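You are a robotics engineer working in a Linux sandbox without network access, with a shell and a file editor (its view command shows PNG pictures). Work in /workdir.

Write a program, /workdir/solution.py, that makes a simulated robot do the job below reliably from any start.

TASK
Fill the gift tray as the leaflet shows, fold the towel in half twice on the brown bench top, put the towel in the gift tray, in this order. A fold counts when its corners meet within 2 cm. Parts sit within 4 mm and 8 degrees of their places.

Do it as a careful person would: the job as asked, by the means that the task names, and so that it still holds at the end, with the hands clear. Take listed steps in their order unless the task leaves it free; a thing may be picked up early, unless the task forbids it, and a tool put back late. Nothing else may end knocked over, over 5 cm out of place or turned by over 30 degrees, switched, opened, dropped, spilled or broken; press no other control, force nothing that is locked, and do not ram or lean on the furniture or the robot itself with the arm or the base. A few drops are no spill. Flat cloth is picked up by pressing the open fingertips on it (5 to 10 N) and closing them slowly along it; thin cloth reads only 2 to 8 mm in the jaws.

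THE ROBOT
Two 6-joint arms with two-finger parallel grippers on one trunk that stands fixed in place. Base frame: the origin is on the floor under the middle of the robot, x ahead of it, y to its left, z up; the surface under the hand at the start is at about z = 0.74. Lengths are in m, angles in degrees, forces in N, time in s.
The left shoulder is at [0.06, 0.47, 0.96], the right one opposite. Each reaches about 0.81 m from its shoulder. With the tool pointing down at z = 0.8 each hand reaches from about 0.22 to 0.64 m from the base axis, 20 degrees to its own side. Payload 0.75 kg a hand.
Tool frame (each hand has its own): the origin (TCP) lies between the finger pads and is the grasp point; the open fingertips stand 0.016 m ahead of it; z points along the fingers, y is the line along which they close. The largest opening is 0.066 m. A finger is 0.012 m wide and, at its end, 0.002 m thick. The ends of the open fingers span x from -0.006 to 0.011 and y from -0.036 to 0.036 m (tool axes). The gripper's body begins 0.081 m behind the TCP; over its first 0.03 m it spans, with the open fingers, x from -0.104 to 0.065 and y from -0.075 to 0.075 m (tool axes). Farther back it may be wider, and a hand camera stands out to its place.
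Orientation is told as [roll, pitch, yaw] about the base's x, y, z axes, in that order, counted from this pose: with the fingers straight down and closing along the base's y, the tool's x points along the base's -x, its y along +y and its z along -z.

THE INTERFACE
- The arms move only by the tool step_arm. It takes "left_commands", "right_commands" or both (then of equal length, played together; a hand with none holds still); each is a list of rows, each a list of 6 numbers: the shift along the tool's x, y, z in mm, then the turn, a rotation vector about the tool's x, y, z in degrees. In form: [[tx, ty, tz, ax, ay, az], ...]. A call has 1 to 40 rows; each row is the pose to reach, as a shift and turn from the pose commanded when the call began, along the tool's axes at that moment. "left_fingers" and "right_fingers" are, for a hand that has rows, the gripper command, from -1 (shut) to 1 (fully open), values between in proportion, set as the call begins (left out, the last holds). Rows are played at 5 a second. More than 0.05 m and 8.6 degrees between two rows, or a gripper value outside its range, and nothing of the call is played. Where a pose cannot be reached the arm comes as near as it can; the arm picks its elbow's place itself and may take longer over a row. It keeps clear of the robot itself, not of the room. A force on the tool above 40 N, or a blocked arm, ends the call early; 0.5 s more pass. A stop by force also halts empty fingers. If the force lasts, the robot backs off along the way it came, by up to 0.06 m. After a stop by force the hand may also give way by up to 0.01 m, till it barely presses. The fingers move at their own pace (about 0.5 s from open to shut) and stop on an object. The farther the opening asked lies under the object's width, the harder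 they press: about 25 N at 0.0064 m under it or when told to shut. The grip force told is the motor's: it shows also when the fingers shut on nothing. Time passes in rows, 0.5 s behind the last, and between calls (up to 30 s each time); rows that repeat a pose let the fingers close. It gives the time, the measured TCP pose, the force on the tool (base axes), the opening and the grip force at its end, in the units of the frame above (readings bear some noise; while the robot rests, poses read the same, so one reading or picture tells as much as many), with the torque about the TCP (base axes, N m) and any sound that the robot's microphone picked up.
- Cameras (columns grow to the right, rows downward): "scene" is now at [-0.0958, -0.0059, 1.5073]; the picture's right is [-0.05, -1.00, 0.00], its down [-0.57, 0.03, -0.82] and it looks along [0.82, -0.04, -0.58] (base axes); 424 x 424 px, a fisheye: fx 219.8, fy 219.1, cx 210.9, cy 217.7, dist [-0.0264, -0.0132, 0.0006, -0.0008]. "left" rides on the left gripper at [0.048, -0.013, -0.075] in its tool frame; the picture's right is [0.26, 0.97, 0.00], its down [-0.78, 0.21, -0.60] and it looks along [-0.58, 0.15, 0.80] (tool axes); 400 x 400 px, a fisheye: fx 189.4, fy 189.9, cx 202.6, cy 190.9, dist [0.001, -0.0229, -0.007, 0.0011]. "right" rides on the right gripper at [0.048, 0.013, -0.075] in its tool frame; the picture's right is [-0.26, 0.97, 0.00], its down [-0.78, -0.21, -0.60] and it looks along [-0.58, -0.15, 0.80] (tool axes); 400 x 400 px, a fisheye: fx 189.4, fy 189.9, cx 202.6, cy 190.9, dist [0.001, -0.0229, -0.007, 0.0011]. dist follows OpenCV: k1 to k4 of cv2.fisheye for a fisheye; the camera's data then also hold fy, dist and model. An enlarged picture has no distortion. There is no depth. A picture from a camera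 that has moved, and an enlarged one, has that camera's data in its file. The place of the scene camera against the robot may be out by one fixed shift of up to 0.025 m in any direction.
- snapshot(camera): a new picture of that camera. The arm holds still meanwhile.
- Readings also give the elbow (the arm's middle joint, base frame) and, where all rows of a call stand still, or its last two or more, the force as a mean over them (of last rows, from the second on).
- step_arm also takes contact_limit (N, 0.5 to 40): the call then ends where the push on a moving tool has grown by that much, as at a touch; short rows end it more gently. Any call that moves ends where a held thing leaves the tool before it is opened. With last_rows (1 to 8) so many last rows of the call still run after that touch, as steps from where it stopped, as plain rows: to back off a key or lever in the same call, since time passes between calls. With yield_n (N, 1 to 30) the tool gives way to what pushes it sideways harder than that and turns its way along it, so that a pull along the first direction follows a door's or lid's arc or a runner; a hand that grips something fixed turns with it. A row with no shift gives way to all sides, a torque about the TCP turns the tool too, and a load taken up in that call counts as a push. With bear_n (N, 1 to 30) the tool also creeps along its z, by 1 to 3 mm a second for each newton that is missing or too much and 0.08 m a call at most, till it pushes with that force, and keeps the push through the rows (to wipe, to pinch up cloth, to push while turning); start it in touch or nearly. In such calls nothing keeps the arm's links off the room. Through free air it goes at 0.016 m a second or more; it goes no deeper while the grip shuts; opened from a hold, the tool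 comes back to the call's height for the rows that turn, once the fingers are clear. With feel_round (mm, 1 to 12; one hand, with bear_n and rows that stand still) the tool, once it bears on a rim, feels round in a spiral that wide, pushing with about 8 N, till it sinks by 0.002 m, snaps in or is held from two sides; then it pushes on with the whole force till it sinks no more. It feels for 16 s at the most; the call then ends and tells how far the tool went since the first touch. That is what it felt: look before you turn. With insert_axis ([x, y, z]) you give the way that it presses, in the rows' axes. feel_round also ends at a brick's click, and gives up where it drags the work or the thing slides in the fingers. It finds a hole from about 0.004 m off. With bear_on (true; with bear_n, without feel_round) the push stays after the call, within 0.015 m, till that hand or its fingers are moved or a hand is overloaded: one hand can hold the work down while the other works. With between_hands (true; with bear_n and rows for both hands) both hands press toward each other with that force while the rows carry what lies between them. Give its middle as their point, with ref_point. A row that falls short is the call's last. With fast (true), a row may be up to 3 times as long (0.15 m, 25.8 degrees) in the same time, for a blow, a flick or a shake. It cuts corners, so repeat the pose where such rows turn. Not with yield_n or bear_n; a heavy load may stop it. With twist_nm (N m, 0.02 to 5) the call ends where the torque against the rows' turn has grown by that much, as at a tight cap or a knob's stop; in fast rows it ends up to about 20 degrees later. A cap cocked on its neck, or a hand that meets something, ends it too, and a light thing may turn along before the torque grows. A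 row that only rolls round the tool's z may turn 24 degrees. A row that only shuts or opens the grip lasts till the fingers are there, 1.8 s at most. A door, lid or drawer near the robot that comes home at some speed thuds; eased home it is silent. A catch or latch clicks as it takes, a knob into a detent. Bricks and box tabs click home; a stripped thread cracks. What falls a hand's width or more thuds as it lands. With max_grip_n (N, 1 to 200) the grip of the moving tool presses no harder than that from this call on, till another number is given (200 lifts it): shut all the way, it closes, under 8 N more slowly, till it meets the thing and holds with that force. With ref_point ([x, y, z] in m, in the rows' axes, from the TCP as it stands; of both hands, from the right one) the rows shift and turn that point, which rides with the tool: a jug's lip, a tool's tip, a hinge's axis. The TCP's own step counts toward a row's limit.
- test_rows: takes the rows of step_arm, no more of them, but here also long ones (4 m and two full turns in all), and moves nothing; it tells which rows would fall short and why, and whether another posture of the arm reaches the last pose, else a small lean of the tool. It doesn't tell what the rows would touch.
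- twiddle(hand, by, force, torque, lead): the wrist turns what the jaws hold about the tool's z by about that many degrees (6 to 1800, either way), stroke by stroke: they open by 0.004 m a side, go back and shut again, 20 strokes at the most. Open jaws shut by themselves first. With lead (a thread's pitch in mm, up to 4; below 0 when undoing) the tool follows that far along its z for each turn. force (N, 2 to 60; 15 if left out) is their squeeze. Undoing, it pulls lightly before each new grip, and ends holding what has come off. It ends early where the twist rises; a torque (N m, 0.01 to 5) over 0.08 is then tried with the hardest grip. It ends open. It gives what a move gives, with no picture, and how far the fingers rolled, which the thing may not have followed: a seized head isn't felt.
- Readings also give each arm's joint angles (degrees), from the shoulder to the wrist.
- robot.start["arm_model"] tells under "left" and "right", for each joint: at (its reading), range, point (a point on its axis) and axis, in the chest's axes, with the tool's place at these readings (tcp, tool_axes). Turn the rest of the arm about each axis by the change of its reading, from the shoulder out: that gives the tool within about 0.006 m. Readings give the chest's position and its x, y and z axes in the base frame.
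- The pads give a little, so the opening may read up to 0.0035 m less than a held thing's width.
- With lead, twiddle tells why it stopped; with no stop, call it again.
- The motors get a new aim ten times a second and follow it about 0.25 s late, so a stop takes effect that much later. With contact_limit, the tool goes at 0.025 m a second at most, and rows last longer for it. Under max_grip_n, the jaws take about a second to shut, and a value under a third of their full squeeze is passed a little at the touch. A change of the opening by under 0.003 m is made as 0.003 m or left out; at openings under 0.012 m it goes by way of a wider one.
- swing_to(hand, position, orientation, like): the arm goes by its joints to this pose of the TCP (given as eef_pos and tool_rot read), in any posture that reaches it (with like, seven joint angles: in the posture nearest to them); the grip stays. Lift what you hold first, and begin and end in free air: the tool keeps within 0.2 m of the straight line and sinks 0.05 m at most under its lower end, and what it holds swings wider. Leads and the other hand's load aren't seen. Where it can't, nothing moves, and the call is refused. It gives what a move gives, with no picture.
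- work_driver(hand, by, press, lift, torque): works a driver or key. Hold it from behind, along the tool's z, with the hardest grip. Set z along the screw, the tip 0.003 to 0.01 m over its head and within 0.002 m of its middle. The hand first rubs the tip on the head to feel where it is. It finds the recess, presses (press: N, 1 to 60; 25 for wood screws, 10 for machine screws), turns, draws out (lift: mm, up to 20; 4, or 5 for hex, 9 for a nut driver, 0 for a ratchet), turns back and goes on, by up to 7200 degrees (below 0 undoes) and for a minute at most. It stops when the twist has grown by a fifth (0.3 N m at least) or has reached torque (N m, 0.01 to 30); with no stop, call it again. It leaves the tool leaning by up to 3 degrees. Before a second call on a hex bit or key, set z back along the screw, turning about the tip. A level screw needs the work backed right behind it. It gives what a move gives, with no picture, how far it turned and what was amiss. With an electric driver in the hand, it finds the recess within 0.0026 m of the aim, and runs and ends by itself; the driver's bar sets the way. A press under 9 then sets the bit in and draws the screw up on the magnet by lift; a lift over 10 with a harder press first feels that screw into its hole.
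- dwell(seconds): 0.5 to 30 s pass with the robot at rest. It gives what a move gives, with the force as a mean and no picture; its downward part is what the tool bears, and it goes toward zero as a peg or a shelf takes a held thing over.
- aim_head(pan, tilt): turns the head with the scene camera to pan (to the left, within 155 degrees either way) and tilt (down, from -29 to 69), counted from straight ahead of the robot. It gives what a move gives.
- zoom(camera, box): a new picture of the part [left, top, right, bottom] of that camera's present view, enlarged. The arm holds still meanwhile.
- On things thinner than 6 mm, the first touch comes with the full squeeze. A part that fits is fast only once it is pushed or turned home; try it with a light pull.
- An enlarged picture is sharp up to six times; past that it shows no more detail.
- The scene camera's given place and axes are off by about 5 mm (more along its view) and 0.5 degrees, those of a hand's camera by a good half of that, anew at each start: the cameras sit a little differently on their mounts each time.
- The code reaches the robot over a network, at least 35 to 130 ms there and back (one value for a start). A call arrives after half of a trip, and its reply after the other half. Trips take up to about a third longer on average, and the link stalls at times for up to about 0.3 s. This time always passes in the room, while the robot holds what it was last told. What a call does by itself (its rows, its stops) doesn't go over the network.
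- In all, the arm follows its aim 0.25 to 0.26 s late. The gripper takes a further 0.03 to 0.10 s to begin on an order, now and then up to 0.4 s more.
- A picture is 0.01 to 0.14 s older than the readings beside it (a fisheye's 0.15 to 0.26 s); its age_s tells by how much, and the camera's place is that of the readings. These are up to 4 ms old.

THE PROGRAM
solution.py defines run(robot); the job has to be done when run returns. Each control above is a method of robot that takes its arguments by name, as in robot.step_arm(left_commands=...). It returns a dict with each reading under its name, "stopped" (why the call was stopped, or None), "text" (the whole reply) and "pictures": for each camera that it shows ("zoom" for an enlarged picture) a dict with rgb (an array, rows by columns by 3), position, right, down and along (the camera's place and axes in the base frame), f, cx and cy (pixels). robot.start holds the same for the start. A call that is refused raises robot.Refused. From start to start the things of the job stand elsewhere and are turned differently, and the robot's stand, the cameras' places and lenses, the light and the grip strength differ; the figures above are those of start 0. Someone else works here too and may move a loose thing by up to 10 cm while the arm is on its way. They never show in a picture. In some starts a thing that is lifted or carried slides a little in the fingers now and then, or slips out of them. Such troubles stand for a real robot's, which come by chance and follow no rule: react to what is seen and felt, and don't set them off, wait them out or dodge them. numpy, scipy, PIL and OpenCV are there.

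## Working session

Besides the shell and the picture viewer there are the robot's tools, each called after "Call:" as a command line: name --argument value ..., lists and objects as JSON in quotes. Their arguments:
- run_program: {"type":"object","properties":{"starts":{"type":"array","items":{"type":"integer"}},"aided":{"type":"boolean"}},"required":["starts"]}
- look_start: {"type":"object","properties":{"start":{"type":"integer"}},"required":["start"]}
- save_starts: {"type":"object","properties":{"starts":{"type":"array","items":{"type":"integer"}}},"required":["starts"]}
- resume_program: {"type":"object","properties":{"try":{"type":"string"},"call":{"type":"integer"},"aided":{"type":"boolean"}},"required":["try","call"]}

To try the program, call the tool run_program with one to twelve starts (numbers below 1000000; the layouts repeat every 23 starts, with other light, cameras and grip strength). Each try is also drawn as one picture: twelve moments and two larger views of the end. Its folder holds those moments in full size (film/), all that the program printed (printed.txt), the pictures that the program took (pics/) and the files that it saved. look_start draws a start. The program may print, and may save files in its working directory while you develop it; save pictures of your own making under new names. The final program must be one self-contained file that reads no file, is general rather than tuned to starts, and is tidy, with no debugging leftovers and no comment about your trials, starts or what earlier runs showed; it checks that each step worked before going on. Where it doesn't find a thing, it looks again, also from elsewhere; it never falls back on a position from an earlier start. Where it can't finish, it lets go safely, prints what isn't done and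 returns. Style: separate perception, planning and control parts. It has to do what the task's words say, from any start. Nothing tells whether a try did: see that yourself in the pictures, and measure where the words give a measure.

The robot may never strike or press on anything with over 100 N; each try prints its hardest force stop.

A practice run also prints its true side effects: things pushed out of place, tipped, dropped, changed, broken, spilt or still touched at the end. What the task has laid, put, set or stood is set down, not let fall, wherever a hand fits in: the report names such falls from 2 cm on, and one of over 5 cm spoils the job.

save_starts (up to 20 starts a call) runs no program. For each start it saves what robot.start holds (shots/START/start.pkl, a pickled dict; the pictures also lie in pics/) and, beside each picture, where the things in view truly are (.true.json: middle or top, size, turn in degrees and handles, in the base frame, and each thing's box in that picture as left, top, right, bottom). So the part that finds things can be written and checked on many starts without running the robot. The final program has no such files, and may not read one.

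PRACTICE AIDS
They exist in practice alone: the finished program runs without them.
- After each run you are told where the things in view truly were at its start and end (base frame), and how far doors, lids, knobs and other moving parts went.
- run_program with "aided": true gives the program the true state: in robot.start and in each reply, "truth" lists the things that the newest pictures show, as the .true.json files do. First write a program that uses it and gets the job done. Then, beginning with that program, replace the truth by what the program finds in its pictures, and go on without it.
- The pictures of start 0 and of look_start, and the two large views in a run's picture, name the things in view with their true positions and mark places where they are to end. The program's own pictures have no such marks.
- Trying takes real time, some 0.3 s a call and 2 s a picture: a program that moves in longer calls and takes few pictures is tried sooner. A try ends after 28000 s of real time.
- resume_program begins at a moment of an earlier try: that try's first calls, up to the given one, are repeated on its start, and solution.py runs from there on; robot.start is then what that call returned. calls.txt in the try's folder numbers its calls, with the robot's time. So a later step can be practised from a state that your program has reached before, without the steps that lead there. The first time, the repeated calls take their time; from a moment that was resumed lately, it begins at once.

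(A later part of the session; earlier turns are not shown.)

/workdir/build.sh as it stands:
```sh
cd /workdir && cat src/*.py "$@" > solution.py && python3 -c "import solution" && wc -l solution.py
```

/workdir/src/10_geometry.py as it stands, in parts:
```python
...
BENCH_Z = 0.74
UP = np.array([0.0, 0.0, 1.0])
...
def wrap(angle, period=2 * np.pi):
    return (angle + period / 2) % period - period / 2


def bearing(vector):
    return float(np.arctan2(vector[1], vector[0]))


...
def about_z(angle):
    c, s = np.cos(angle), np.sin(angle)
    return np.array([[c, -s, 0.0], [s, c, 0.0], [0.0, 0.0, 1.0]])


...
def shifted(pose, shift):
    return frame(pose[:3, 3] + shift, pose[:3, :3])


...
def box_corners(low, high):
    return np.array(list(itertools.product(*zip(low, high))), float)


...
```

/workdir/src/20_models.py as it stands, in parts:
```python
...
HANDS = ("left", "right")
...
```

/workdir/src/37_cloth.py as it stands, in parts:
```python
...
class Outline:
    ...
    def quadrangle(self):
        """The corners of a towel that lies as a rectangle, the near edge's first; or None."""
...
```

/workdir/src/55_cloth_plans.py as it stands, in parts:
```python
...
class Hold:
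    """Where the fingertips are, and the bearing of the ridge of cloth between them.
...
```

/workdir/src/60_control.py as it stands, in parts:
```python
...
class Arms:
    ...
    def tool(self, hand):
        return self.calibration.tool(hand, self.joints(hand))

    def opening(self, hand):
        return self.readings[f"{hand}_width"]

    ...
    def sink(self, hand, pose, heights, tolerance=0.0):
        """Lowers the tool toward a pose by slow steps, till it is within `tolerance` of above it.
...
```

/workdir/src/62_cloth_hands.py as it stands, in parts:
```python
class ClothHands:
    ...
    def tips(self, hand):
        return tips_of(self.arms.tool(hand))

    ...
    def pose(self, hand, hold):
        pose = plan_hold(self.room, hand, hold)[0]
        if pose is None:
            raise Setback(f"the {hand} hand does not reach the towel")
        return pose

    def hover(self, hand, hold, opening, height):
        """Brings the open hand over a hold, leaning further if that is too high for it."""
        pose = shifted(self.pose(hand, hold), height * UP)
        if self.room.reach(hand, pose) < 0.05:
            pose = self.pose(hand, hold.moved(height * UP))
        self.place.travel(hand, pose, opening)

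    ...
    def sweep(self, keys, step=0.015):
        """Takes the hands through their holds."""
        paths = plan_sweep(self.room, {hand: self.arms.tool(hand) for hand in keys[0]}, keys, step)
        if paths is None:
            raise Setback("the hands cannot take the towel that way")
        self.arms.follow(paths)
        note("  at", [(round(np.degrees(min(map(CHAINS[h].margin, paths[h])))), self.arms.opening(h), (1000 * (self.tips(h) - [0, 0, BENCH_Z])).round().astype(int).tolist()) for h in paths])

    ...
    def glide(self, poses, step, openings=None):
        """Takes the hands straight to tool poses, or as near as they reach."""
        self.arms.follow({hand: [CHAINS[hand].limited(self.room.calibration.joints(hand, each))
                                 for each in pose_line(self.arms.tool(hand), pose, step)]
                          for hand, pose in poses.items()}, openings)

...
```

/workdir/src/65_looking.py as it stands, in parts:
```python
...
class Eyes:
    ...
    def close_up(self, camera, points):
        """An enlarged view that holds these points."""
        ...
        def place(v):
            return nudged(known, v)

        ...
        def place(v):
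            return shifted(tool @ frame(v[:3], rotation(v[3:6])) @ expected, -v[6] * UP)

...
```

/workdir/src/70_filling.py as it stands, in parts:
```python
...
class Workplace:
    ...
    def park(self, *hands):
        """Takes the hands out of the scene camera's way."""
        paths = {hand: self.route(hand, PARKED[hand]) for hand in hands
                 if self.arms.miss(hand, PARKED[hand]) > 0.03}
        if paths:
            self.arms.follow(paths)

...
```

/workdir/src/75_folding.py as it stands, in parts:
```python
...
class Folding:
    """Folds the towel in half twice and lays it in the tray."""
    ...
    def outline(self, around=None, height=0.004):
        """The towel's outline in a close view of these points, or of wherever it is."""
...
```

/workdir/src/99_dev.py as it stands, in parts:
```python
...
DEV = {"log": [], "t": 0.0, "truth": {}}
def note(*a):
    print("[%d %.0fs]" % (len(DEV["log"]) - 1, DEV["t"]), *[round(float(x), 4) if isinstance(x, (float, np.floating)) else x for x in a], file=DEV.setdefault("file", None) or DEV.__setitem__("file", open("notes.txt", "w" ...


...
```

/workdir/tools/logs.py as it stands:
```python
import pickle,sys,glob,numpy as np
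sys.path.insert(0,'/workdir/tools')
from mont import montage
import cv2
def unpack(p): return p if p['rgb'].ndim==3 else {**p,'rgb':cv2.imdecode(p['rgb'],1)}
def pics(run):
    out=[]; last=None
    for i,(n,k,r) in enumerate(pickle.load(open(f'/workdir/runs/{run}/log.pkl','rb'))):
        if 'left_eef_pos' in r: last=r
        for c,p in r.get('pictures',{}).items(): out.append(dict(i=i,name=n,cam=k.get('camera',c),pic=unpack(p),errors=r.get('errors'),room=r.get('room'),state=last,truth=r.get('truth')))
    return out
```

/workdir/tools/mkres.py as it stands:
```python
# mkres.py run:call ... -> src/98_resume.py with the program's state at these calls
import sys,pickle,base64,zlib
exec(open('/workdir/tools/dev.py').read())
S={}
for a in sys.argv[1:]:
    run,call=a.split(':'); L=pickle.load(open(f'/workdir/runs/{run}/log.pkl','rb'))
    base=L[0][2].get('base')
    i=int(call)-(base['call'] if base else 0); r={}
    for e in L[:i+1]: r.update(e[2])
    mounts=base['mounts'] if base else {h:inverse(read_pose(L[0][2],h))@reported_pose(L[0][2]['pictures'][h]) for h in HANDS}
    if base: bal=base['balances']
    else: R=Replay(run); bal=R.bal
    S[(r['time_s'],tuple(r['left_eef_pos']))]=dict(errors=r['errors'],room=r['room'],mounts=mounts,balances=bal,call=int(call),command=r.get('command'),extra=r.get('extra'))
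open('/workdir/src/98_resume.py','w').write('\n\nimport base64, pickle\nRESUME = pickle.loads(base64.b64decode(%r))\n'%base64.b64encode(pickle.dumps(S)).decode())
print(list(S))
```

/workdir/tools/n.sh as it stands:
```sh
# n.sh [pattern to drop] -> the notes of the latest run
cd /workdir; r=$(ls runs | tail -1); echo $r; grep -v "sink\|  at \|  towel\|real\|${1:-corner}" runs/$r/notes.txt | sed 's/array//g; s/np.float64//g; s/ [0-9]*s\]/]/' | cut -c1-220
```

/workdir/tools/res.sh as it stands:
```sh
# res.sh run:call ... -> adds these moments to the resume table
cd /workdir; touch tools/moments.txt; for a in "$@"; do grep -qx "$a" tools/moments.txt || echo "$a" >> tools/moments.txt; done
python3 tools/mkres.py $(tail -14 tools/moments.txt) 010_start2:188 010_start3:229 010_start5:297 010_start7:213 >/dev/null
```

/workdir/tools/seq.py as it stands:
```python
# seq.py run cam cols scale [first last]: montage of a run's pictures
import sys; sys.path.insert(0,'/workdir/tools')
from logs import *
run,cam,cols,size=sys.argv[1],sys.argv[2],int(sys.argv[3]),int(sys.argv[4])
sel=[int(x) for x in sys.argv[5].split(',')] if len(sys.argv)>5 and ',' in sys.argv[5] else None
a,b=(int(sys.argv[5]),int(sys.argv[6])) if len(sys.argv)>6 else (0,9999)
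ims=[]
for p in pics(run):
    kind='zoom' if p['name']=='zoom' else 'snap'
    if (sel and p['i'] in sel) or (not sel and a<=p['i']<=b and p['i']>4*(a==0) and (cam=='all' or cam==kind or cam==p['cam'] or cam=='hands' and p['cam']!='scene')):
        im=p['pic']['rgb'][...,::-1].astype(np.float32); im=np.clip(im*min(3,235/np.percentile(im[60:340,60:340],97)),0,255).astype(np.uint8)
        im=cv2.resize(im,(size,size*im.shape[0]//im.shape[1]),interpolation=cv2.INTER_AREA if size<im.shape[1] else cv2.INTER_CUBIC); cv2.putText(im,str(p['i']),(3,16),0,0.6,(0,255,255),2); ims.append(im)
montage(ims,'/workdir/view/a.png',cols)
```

View /workdir/view/a.png

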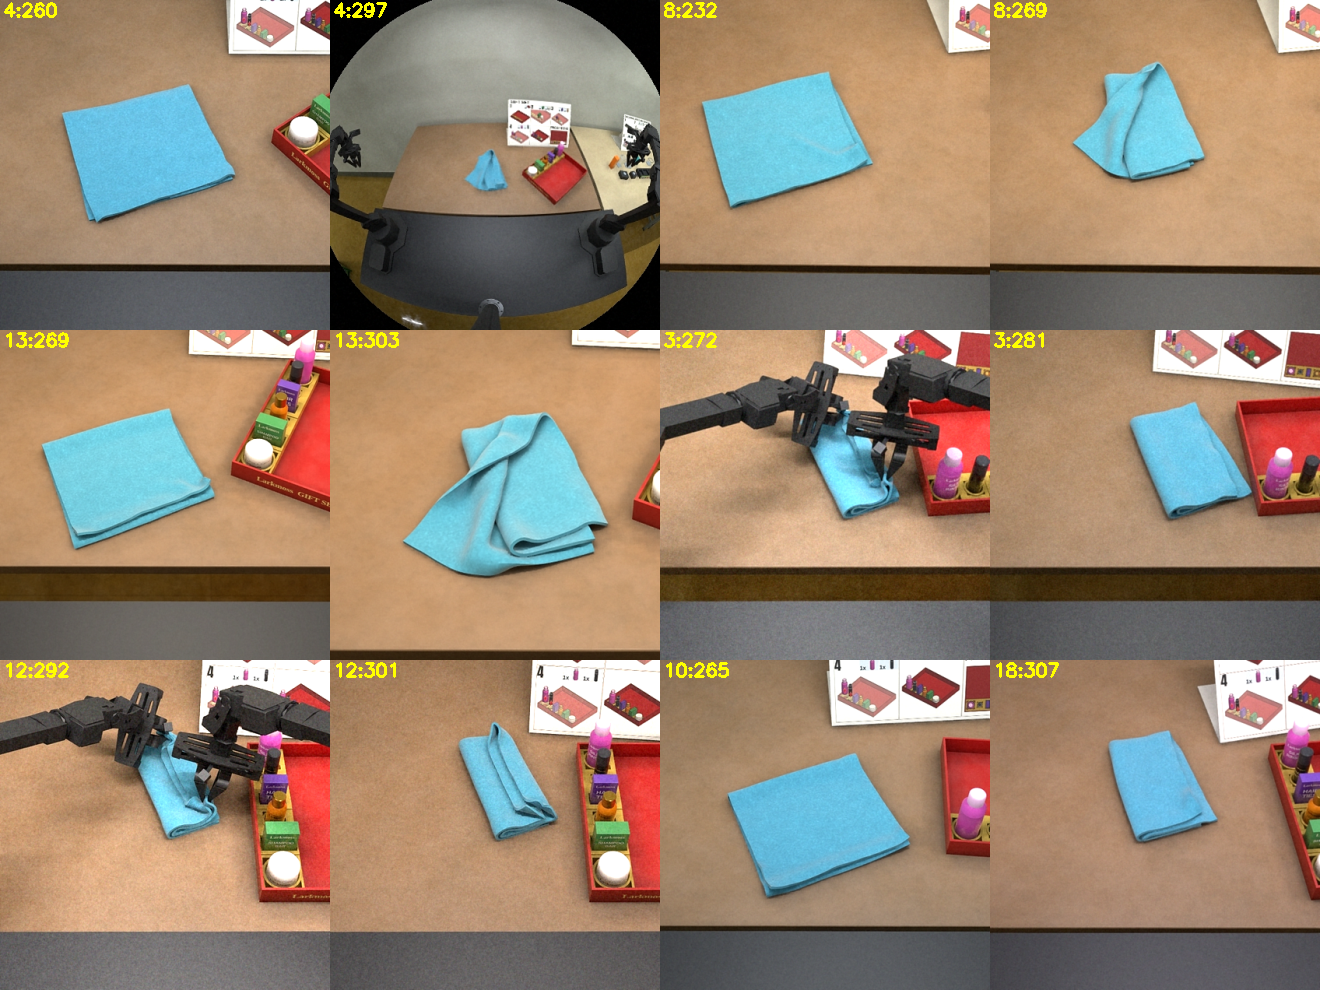

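```bash
cd /workdir; sh tools/res.sh 069_start4:260 069_start8:232 069_start13:269 069_start3:244 069_start0:267; cat > exp/zlib.py <<'EOF'

rad = np.radians
def mm(v):
    return (np.asarray(v) * 1000).round().astype(int).tolist()
def C():
    c = np.array(DEV["truth"]["towel"]["own_corners"]) - [0, 0, BENCH_Z]
    return c
def state(f, tag, yaw=None, box=((0.24, -0.15, 0.74), (0.6, 0.25, 0.8))):
    f.eyes.close_up("scene", box_corners(*box))
    c = C()
    if yaw is None:
        yaw = bearing(c[1] - c[0]) + np.pi / 2
    o = c[1] * [1, 1, 0]
    r = lambda v: mm(v @ about_z(yaw))
    note(tag, round(np.degrees(wrap(yaw))), "c2", mm(c[1]), "c1", r(c[0] - o), "c3", r(c[2] - o), "c4", r(c[3] - o), "tips", [r(f.hands.tips(h) - o - BENCH_Z * UP) for h in HANDS if f.hands.tips(h)[2] < 0.95], [f.arms.opening(h) for h in HANDS],
         "gaps", [round(1000 * np.linalg.norm((c[a] - c[b])[:2])) for a, b in ((0, 3), (1, 2), (0, 1), (2, 3), (0, 2), (1, 3))])
EOF
cat > exp/z1.py <<'EOF'

def experiment(place):
    f = Folding(place)
    q = f.outline(height=0.008).quadrangle()
    yaw = bearing(q[2:].mean(0) - q[:2].mean(0))
    state(f, "start")
    mid = q.mean(0) + 0.008 * UP
    goal, turn = np.array([0.42, 0.07, BENCH_Z + 0.008]), rad(80) - yaw
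    hold = lambda s: Hold(mid + s * (goal - mid), yaw - rad(135) + s * turn, True and 0.0, True)
    f.hands.hover("left", hold(0), 0.066, 0.05)
    f.arms.sink("left", f.hands.pose("left", hold(0)), (0.025, 0.01, 0.0))
    state(f, "down")
    for s in (0.33, 0.66, 1.0):
        f.hands.sweep([{"left": hold(s)}], 0.008)
        state(f, "turn")
    f.hands.glide({"left": shifted(f.arms.tool("left"), 0.06 * UP)}, 0.01)
    place.park("left")
    state(f, "end")
EOF
sh build.sh exp/zlib.py exp/z1.py
```

```text
2804 solution.py
```

Call:
resume_program --try "069_start4" --call 260 --aided true

```text
start 4: the program ran to its end; ended at 521 s after 21 calls; force stops 0; side effects: none; picture: runs/070_start4/film.png
truly, at the start (base frame, m): gift tray middle [0.478, -0.363, 0.76], turned -142.0 degrees; hair mask jar middle [0.312, -0.037, 0.765], turned 173.0 degrees; shampoo bar box middle [0.582, -0.044, 0.775], turned -75.0 degrees; hair oil bottle middle [0.498, 0.0, 0.785], turned -76.0 degrees; hair tie box middle [0.437, 0.035, 0.78], turned 178.0 degrees; hair mist bottle middle [0.56, -0.122, 0.789], turned -100.0 degrees; conditioner bottle middle [0.487, -0.079, 0.799], turned -165.0 degrees; towel middle [0.41, 0.303, 0.757], its own corners [[0.314, 0.411, 0.743], [0.417, 0.326, 0.743], [0.562, 0.206, 0.743], [0.317, 0.168, 0.743]], 37% lying open; brown bench top top [0.605, 0.02, 0.74], turned -90.0 degrees; gift tray top [0.452, -0.384, 0.744], turned -142.0 degrees
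truly, at the end (base frame, m): gift tray middle [0.471, -0.364, 0.76], turned -142.0 degrees; hair mask jar middle [0.466, -0.213, 0.769], turned 121.0 degrees; shampoo bar box middle [0.5, -0.257, 0.779], turned -142.0 degrees; hair oil bottle middle [0.53, -0.296, 0.789], turned -114.0 degrees; hair tie box middle [0.559, -0.333, 0.784], turned -140.0 degrees; hair mist bottle middle [0.586, -0.369, 0.793], turned 176.0 degrees; conditioner bottle middle [0.619, -0.409, 0.803], turned 129.0 degrees; towel middle [0.417, 0.074, 0.746], its own corners [[0.247, 0.056, 0.743], [0.451, -0.09, 0.743], [0.457, -0.089, 0.746], [0.251, 0.043, 0.744]], 49% lying open; brown bench top top [0.605, 0.02, 0.74], turned -90.0 degrees; gift tray top [0.445, -0.384, 0.744], turned -142.0 degrees; sun fluid box middle [0.535, -0.82, 0.789], turned -75.0 degrees; wide lock lid middle [0.45, -0.895, 0.757], turned -99.0 degrees
```

```bash
cd /workdir; sh tools/n.sh "GAPS"; python3 tools/seq.py $(ls runs | tail -1) zoom 3 330 7 99
```

```text
070_start4
[7] start 19 c2 [388, -85, 3] c1 [0, 256, 3] c3 [5, -4, 7] c4 [-7, 245, 4] tips [] [0.0324, 0.0319] gaps [13, 6, 256, 249, 260, 245]
[12] down 19 c2 [388, -85, 3] c1 [0, 256, 3] c3 [5, -4, 7] c4 [-7, 245, 4] tips [[118, 124, 9]] [0.066, 0.0319] gaps [13, 6, 256, 249, 260, 245]
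[14] turn 25 c2 [396, -86, 3] c1 [0, 253, 3] c3 [5, -4, 7] c4 [-9, 241, 4] tips [[113, 122, 8]] [0.066, 0.0319] gaps [14, 6, 253, 246, 257, 241]
[16] turn 36 c2 [417, -91, 3] c1 [0, 250, 3] c3 [4, -4, 7] c4 [-10, 238, 4] tips [[112, 119, 8]] [0.0659, 0.0319] gaps [15, 6, 250, 243, 254, 238]
[18] turn 53 c2 [450, -90, 3] c1 [0, 250, 3] c3 [5, -5, 7] c4 [-9, 238, 4] tips [[111, 121, 8]] [0.0659, 0.0319] gaps [15, 7, 250, 244, 255, 239]
[21] end 54 c2 [451, -90, 3] c1 [0, 251, 3] c3 [4, -4, 6] c4 [-8, 240, 4] tips [] [0.066, 0.0319] gaps [14, 6, 251, 245, 255, 240]
```

View /workdir/view/a.png

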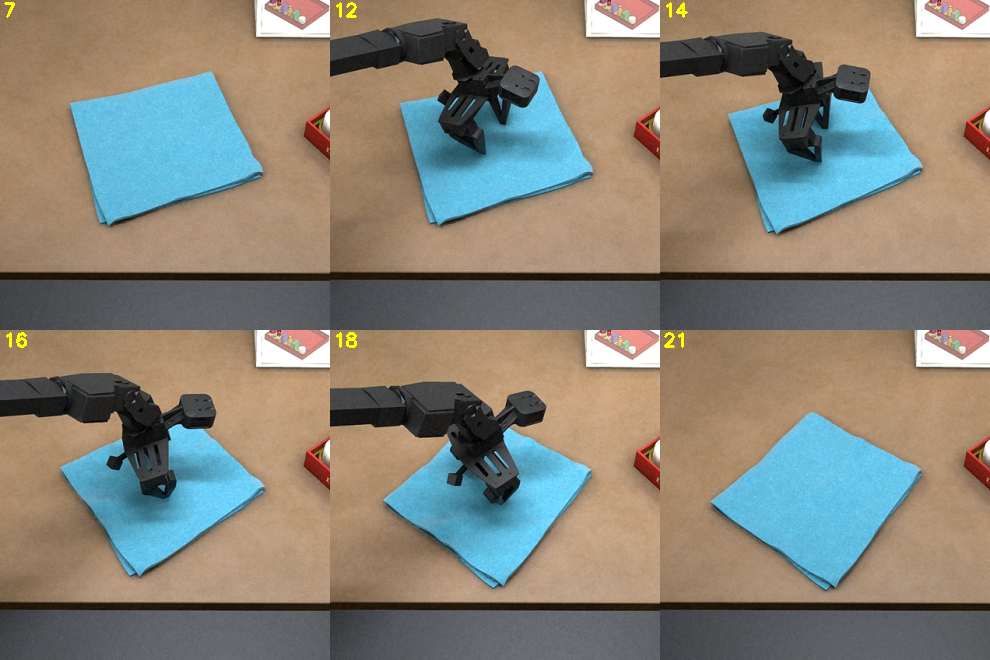

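```bash
cd /workdir && wc -l src/*.py && cat src/37_cloth.py src/55_cloth_plans.py
```

```text
    14 src/00_head.py
   127 src/10_geometry.py
   391 src/20_models.py
   364 src/30_perception.py
    72 src/35_calibration.py
   164 src/37_cloth.py
   296 src/50_planning.py
   270 src/55_cloth_plans.py
   174 src/60_control.py
   111 src/62_cloth_hands.py
   165 src/65_looking.py
   272 src/70_filling.py
   189 src/75_folding.py
     8 src/90_run.py
     4 src/98_resume.py
   149 src/99_dev.py
  2770 total


# ======================================================================================
# Perception: the towel
# ======================================================================================

TOWEL_WIDTH, TOWEL_LENGTH = 0.252, 0.495


@dataclass
class Line:
    """A straight stretch of an outline, with the cloth on its left."""
    point: np.ndarray
    way: np.ndarray

    @property
    def inward(self):
        return np.cross(UP, self.way)

    def crossing(self, other):
        return self.point + self.way * cross2(other.point - self.point, other.way) / cross2(self.way, other.way)


def fit_line(points, way):
    """The line through most of the points that runs roughly along `way`."""
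    weights = np.ones(len(points))
    for softness in (0.006, 0.003, 0.002, 0.002):
        line = Line(weights @ points / weights.sum(), way)
        along, across = (points - line.point) @ way, (points - line.point) @ line.inward
        slope = (weights * along) @ across / ((weights * along) @ along + 1e-9)
        way = unit(way + slope * line.inward)
        weights = 1.0 / (1.0 + ((across - slope * along) / softness) ** 2)
    return Line(line.point, way)


@dataclass
class Corner:
    """A corner of an outline, with the bearings along which the outline comes and goes."""
    point: np.ndarray
    coming: float
    going: float
    index: int

    @property
    def inward(self):
        return self.going + np.pi / 2 - wrap(self.going - self.coming) / 2

    @property
    def skew(self):
        return abs(wrap(self.going - self.coming - np.pi / 2))


@dataclass
class Hem:
    """A short edge of the towel from corner to corner, with the cloth on its left."""
    start: np.ndarray
    end: np.ndarray

    @property
    def middle(self):
        return (self.start + self.end) / 2

    @property
    def length(self):
        return float(np.linalg.norm(self.end - self.start))

    @property
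    def facing(self):
        """The bearing from the edge into the cloth."""
        return wrap(bearing(self.end - self.start) + np.pi / 2)

    @property
    def site(self):
        return frame(self.middle, about_z(self.facing))


class Outline:
    """The outline, counter-clockwise, of the towel's largest patch or of that `near` a point.

    It is taken to lie `height` over the bench, and is `sure` where nothing hides its outside.
    """

    CELL, STEP = 0.0015, 0.002
    LOW, HIGH = np.array([0.10, -0.55]), np.array([0.95, 0.85])

    def __init__(self, view, height=0.004, near=None):
        xs, ys = (np.arange(low, high, self.CELL) for low, high in zip(self.LOW, self.HIGH))
        grid = np.stack(np.broadcast_arrays(xs, ys[:, None], BENCH_Z + height), -1).astype(np.float32)
        at = view.project(grid)
        seen = np.uint8(sample(view.open, at) > 0.99)
        cloth = np.uint8(sample(view.colour("blue"), at) > 0.3) * seen
        cloth = cv2.morphologyEx(cv2.morphologyEx(cloth, cv2.MORPH_OPEN, disc(1)), cv2.MORPH_CLOSE, disc(2))
        contours = cv2.findContours(cloth, cv2.RETR_EXTERNAL, cv2.CHAIN_APPROX_NONE)[0]
        contour = max((each for each in contours if cv2.contourArea(each) * self.CELL ** 2 > 0.0006),
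                      key=cv2.contourArea if near is None else lambda each: cv2.pointPolygonTest(
                          each, ((near[:2] - self.LOW) / self.CELL).tolist(), True),
                      default=np.zeros((1, 1, 2), np.int32))
        self.area = cv2.contourArea(contour) * self.CELL ** 2
        cells = contour[::-1 if cv2.contourArea(contour, True) < 0 else 1, 0].astype(float)
        cells = gaussian_filter1d(cells, 1.5, axis=0, mode="wrap")
        marks = np.r_[0.0, np.cumsum(np.linalg.norm(np.roll(cells, -1, axis=0) - cells, axis=1))]
        steps = np.arange(0.0, marks[-1] + 1e-9, self.STEP / self.CELL)
        cells = np.array([np.interp(steps, marks, np.r_[column, column[0]]) for column in cells.T]).T
        self.points = np.c_[self.LOW + cells * self.CELL, np.full(len(cells), BENCH_Z)]
        self.sure = sample(cv2.erode(seen, disc(3)), cells[None])[0] > 0

    def side(self, start, end, reach=0.015):
        """The line of the outline that runs near the way between two points, or None."""
        guess = Line((start + end) / 2, unit((end - start) * [1.0, 1.0, 0.0]))
        ways = unit(np.roll(self.points, -3, axis=0) - np.roll(self.points, 3, axis=0))
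        offsets = self.points - guess.point
        near = (self.sure & (np.abs(offsets @ guess.way) < np.linalg.norm(end - start) / 2)
                & (np.abs(offsets @ guess.inward) < reach) & (ways @ guess.way > 0.85))
        return fit_line(self.points[near], guess.way) if near.sum() >= 6 else None

    def corners(self, leg=0.03):
        """The corners that are about square."""
        count, span = len(self.points), int(leg / self.STEP)
        coming = self.points - np.roll(self.points, span, axis=0)
        going = np.roll(coming, -span, axis=0)
        turns = np.arctan2(cross2(coming, going), np.sum(coming * going, axis=1))
        peaks = (turns > 0.8) & (turns == maximum_filter1d(turns, 2 * span + 1, mode="wrap"))
        corners = []
        for index in np.flatnonzero(peaks):
            legs = [(index + sign * np.arange(3, span + 4)) % count for sign in (-1, 1)]
            if all(self.sure[each[:span * 2 // 3]].all() for each in legs):
                first, second = (fit_line(self.points[each[self.sure[each]]], unit(way[index]))
                                 for each, way in zip(legs, (coming, going)))
                corners.append(Corner(first.crossing(second), bearing(first.way),
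                                      bearing(second.way), index))
        return [corner for corner in corners if corner.skew < 0.6
                and np.linalg.norm(corner.point - self.points[corner.index]) < 0.015]

    def stacked_corner(self, point, inward, doubt):
        """Where the sides of a square corner near a point meet, whatever steps its layers make; or None."""
        coming, going = heading(inward + np.pi / 4), heading(inward - np.pi / 4)
        sides = [self.side(point + 0.08 * coming, point, doubt), self.side(point, point + 0.08 * going, doubt)]
        if any(side is None for side in sides) or cross2(sides[0].way, sides[1].way) < 0.9:
            return None
        return sides[0].crossing(sides[1])

    def hems(self):
        """The stretches between two corners that may be a short edge, the likeliest first."""
        found = []
        for first, second in itertools.permutations(self.corners(), 2):
            hem = Hem(first.point, second.point)
            stretch = np.roll(self.points, -first.index, axis=0)[
                :(second.index - first.index) % len(self.points)]
            bulge = np.abs((stretch - hem.start) @ heading(hem.facing)).max()
            if 0.19 < hem.length < 0.28 and bulge < 0.022:
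                found.append((abs(hem.length - TOWEL_WIDTH) + bulge
                              + 0.03 * (first.skew + second.skew), hem))
        return [hem for _, hem in sorted(found, key=lambda each: each[0])]

    def quadrangle(self):
        """The corners of a towel that lies as a rectangle, the near edge's first; or None."""
        box = cv2.boxPoints(cv2.minAreaRect(np.float32(self.points[:, :2])))
        box = np.c_[box, np.full(4, BENCH_Z)]
        box = np.roll(box, -np.argmin(box[:, 0] + np.roll(box[:, 0], -1)), axis=0)
        sides = [self.side(a + 0.1 * (b - a), b + 0.1 * (a - b), 0.03)
                 for a, b in zip(box, np.roll(box, -1, axis=0))]
        if any(side is None for side in sides):
            return None
        return np.array([sides[index - 1].crossing(side) for index, side in enumerate(sides)])


# ======================================================================================
# Planning: holding and carrying cloth
# ======================================================================================

FINGERTIPS = np.array([[0.010, 0.0, 0.016], [-0.004, 0.0, 0.018]])
HAND_BODY = np.vstack([scattered(piece, 0.022) for piece in BODY + finger_pieces(0.04)[1::2]])


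@dataclass
class Hold:
    """Where the fingertips are, and the bearing of the ridge of cloth between them.

    The fingers `slant` toward the left of the ridge, which makes the left one the higher.
    To get within reach the tool may lean on top of that; if `strict`, only along the ridge.
    """
    point: np.ndarray
    ridge: float
    slant: float = 0.0
    strict: bool = False

    def moved(self, shift):
        return dataclasses.replace(self, point=self.point + shift)

    def flipped(self, flip=True):
        """The same hold with the hand turned half round."""
        return dataclasses.replace(self, ridge=self.ridge + np.pi, slant=-self.slant) if flip else self


@dataclass
class Pinch:
    """A way to take a corner: one finger comes down `depth` inside it, the other outside.

    The inner finger stands higher by `rise`. Where there are `scooping` openings, it stays in
    place and pins a stack of the height `pinned` while the outer finger slides under it.
    """
    depth: float
    opening: float
    thickness: float
    rise: float
    scooping: tuple = ()
    pinned: float = 0.0

    def hold(self, corner, inward, flip=False):
        return Hold(corner + (self.depth - self.opening / 2) * heading(inward) + self.rise / 2 * UP,
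                    inward - np.pi / 2, np.arcsin(self.rise / self.opening), True).flipped(flip)


ONE_LAYER = Pinch(depth=0.034, opening=0.046, thickness=0.0, rise=0.0032)
CREASE = Pinch(depth=0.040, opening=0.054, thickness=0.006, rise=0.0038)
TWO_LAYERS = Pinch(depth=0.036, opening=0.050, thickness=0.006, rise=0.0045,
                   scooping=(0.036, 0.024, 0.013), pinned=0.0045)
FOUR_LAYERS = Pinch(depth=0.050, opening=0.066, thickness=0.008, rise=0.0135,
                    scooping=(0.05, 0.036, 0.022), pinned=0.0105)


def tips_of(tool):
    """The point under the middle of the fingertips, level with their lowest end."""
    tips = apply(tool, FINGERTIPS)
    return np.r_[tips[:, :2].mean(0), tips[:, 2].min()]


def on_tips(point, axes):
    return frame(point - tips_of(frame(axes=axes)), axes)


def body_gap(room, hand, joints):
    """The gap of an arm that holds cloth; the robot wants extra room over its own stand."""
    x, _, z = apply(room.calibration.tool(hand, joints), HAND_BODY).T
    return min(room.arm_gap(hand, joints, HAND_BODY), np.maximum(x - 0.185, z - 0.83).min())


def plan_hold(room, hand, hold):
    """The least strained tool pose for a hold, and its cost, which is inf if there is none."""
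    radial = bearing(hold.point - CHAINS[hand].shoulder)
    height = hold.point[2] - BENCH_Z
    slanting = rotation(hold.slant * heading(hold.ridge))
    best = None, np.inf
    for swerve in [hold.ridge - radial] if hold.strict else np.radians([0, 30, -30, 60, -60, 90]):
        extra = 0.0 if hold.strict else 0.05 * swerve ** 2
        if best[1] < extra + 0.25:
            break
        options = []
        for lean in np.radians(np.arange(-45, 47 + 35 * ramp(height, 0.04, 0.11), 3.0)):
            pose = on_tips(hold.point, slanting @ tool_axes(radial + swerve, lean,
                                                            hold.ridge - radial - swerve))
            joints = room.calibration.joints(hand, pose)
            reach = CHAINS[hand].margin(joints)
            if reach > 0.03:
                options.append((extra + 0.2 * lean ** 2 + 4 * max(0.0, 0.35 - reach) ** 2
                                + 30 * max(0.0, 0.1 - reach), pose, joints))
        for cost, pose, joints in sorted(options, key=lambda option: option[0]):
            if cost < best[1]:
                gap = body_gap(room, hand, joints)
                cost += 60 * max(0.0, 0.02 - gap) if gap > 0.005 else np.inf
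                best = min(best, (pose, cost), key=lambda option: option[1])
    return best


def holds_cost(room, *keys):
    """The summed cost of keys, each of which gives a hold for one hand or both."""
    cost = 0.0
    for hand, hold in itertools.chain(*(key.items() for key in keys)):
        cost += plan_hold(room, hand, hold)[1] if cost < np.inf else 0.0
    return cost


def plan_sweep(room, tools, keys, step):
    """For each hand, rows of joint angles from its tool pose through its holds, or None.

    The hands pass their holds at the same moments. Between two holds a tool goes straight,
    unless that is out of reach; then the arm goes by its joints.
    """
    ways = {hand: [tools[hand], *(plan_hold(room, hand, key[hand])[0] for key in keys)]
            for hand in keys[0]}
    if any(pose is None for way in ways.values() for pose in way):
        return None
    moves = np.array([[difference(b, a) for a, b in itertools.pairwise(way)] for way in ways.values()])
    marks = np.r_[0.0, np.cumsum((np.linalg.norm(moves[..., :3], axis=2) + 1e-6
                                  + 0.15 * np.linalg.norm(moves[..., 3:], axis=2)).max(0))]
    stations = np.interp(eased(int(marks[-1] / step) + 2) * marks[-1], marks, np.arange(len(marks)))
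    paths = {hand: [] for hand in ways}
    for (hand, way), index in itertools.product(ways.items(), range(len(keys))):
        shares = stations[(stations > index) & (stations <= index + 1)] - index
        change = difference(way[index + 1], way[index])
        start, end = (room.calibration.joints(hand, pose) for pose in way[index:index + 2])
        rows = [room.calibration.joints(hand, nudged(way[index], share * change)) for share in shares]
        if (min(map(CHAINS[hand].margin, [end, *rows])) < 0.02
                or np.abs(np.diff([start, *rows, end], axis=0)).max() > 0.5):
            rows = [start + share * (end - start) for share in shares]
        paths[hand] += rows
    return paths


# ======================================================================================
# Planning: the two folds and the way into the tray
# ======================================================================================

HEM_SPREAD, SQUARE_DEPTH = 0.110, 0.246

# The first fold, as (ahead, height) of the hands from where the lower short edge is laid:
# the towel hangs, half of it is laid down, and the other half is brought back over it.
HANGING = (-0.03, 0.515)
LAYING = ((0.0, 0.49), (0.06, 0.455), (0.16, 0.345), (0.26, 0.229))
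RETURNING = ((0.17, 0.195), (0.10, 0.12), (0.05, 0.06), (0.025, 0.02))

# Each hand lands this far to the left of its lower corner. The second fold holds the inner
# layer back and pushes it out, so the first lays that layer a little ahead and to the right.
LANDING = {"left": -0.019, "right": 0.014}

# The second fold, as (aside, height, turn, slant) from the square's right side.
RAISING = ((0.19, 0.05, -35, 0), (0.16, 0.085, -18, 10), (0.12, 0.10, 0, 25))
LOWERING = ((0.08, 0.085, 15, 35), (0.045, 0.055, 30, 35), (0.02, 0.024, 40, 30))
NEAR_NIP, FAR_NIP = np.radians(-45.0), np.radians(-135.0)

# The packet trails from a point near its loose corners, a little askew of its long sides.
# It is pulled in over the tray's end wall, as (short of the goal, height, slant).
GRIP_INSET, TRAILING = np.array([0.043, 0.044, 0.0]), np.radians(14.0)
CARRYING_HEIGHT = 0.39
ENTERING = ((0.30, CARRYING_HEIGHT, -20), (0.30, 0.26, -35), (0.29, 0.225, -35), (0.25, 0.21, -35),
            (0.19, 0.185, -30), (0.12, 0.135, -20), (0.06, 0.085, -10), (-0.005, 0.05, 0),
            (0.0, 0.015, 5))


def hem_holds(site, ahead, height):
    """Both hands at the corners of a short edge, `ahead` of a site along its x."""
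    return {hand: Hold(apply(site, [ahead, SIDE[hand] * HEM_SPREAD, height]),
                       yaw_of(site) - np.pi / 2 - SIDE[hand] * np.pi / 4) for hand in HANDS}


def landing_holds(hem, ahead, height):
    """Each hand `ahead` of its corner of a short edge that lies on the bench."""
    return {hand: dataclasses.replace(hold, point=corner + about_z(hem.facing) @ [ahead, LANDING[hand], height])
            for (hand, hold), corner in zip(hem_holds(hem.site, ahead, height).items(), (hem.start, hem.end))}


def side_holds(corner, aside, height, turn, slant):
    """Both hands on the square's left side, which is `aside` of its near right corner."""
    yaw, turn = yaw_of(corner), np.radians(turn)
    return {"right": Hold(apply(corner, [0.026, aside, height]), yaw - turn, np.radians(slant)),
            "left": Hold(apply(corner, [0.231, aside + 0.004, height]), yaw + turn)}


def trailing_hold(point, tail, flip, short, height, slant):
    """The hold on a packet that trails toward the bearing `tail`, `short` of a point."""
    return {"right": Hold(point + short * heading(tail) + height * UP, tail - np.pi / 2,
                          np.radians(slant)).flipped(flip)}


def scoop_line(corner):
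    """Where and toward which bearing the fingers get under a packet's near right corner."""
    tail = yaw_of(corner) + TRAILING
    return apply(corner, GRIP_INSET) - FOUR_LAYERS.depth * heading(tail), tail


def square_cost(room, site):
    """The cost of finishing both folds once the towel's lower edge lies at this site."""
    yaw, half = yaw_of(site), TOWEL_WIDTH / 2
    cloth = apply(site, list(itertools.product(np.linspace(0, 0.26, 9),
                                               np.linspace(-half - 0.01, half, 9), [0.01])))
    near, far = apply(site, [[0.0, half, 0.0], [SQUARE_DEPTH - 0.007, half + 0.01, 0.0]])
    corner = site @ frame([0.0, -half, 0.0])
    return (60 * max(0.0, 0.03 - room.thing_gap(cloth)) + 60 * max(0.0, room.bench_edge + 0.025 - near[0])
            + holds_cost(room, {"right": TWO_LAYERS.hold(near, yaw + NEAR_NIP, True),
                                "left": CREASE.hold(far, yaw + FAR_NIP, True)},
                         side_holds(corner, *LOWERING[-1]), hem_holds(site, *RETURNING[-1]))
            + min(plan_hold(room, "right", FOUR_LAYERS.hold(*scoop_line(corner), flip))[1]
                  for flip in (False, True)))


def plan_site(room):
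    """Where the towel's lower edge is best laid, given that it may land a little off; or None."""
    best, least = None, np.inf
    for turn, y, x in itertools.product(np.radians([18, 26, 10]), (0.04, 0.06, 0.02), (0.0, 0.02)):
        x += max(0.30, room.bench_edge + 0.03) + np.sin(turn) * TOWEL_WIDTH / 2
        site = frame([x, y, BENCH_Z], about_z(turn))
        cost = holds_cost(room, hem_holds(site, LAYING[-1][0] - 0.03, LAYING[-1][1]))
        for error in (0.01, -0.01):
            if cost < least:
                cost += square_cost(room, nudged(site, [0.0, error, 0.0, 0.0, 0.0, -4 * error])) / 2
        if cost < least:
            best, least = site, cost
    return best


def plan_drag(room, hem, anchor):
    """The hold to which the left hand drags a hem's start, so that the right reaches its end.

    The flat end of the towel swings round so that its long edge points away from the `anchor`.
    """
    best, least = None, np.inf
    for x, y in itertools.product((0.235, 0.265, 0.295), np.arange(-0.08, 0.11, 0.03)):
        point = np.array([x, y, BENCH_Z])
        way = bearing(point - anchor) + np.pi / 2
        drag = Hold(point + 0.02 * UP, way - np.pi / 4)
        cost = plan_hold(room, "left", drag)[1] + 0.3 * np.linalg.norm(point - hem.start) + sum(
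            plan_hold(room, "right", ONE_LAYER.hold(point + 0.235 * heading(way + error),
                                                    way + error + 0.7 * np.pi))[1]
            for error in (-0.1, 0.1))
        if cost < least:
            best, least = drag, cost
    return best


@dataclass
class Entry:
    """A way into the tray: the grip ends at `goal`, and the packet trails toward `tail`."""
    goal: np.ndarray
    tail: float
    flip: bool

    def key(self, short, height, slant):
        return trailing_hold(self.goal, self.tail, self.flip, short, height, slant)


def plan_entry(room, corner):
    """The best way to take the packet with this near right corner into the tray, or None."""
    best, least = None, np.inf
    for flip, end in itertools.product((False, True), (-1, 1)):
        bay = levelled(room.poses[TRAY] @ frame(TRAY.BAY, about_z(end * np.pi / 2)))
        entry = Entry(apply(bay, GRIP_INSET - [0.128, 0.066, 0.0]), yaw_of(bay) + TRAILING, flip)
        hanging = entry.goal + ENTERING[0][0] * heading(entry.tail) + np.vstack(
            [0.05 * circle(8) + height * UP for height in (0.07, 0.15, 0.22)])
        cost = 100 * max(0.0, 0.02 - room.gap(hanging, [TRAY, *PARTS])) + holds_cost(
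            room, {"right": FOUR_LAYERS.hold(*scoop_line(corner), flip)},
            *(entry.key(*key) for key in ENTERING))
        if cost < least:
            best, least = entry, cost
    return best
```

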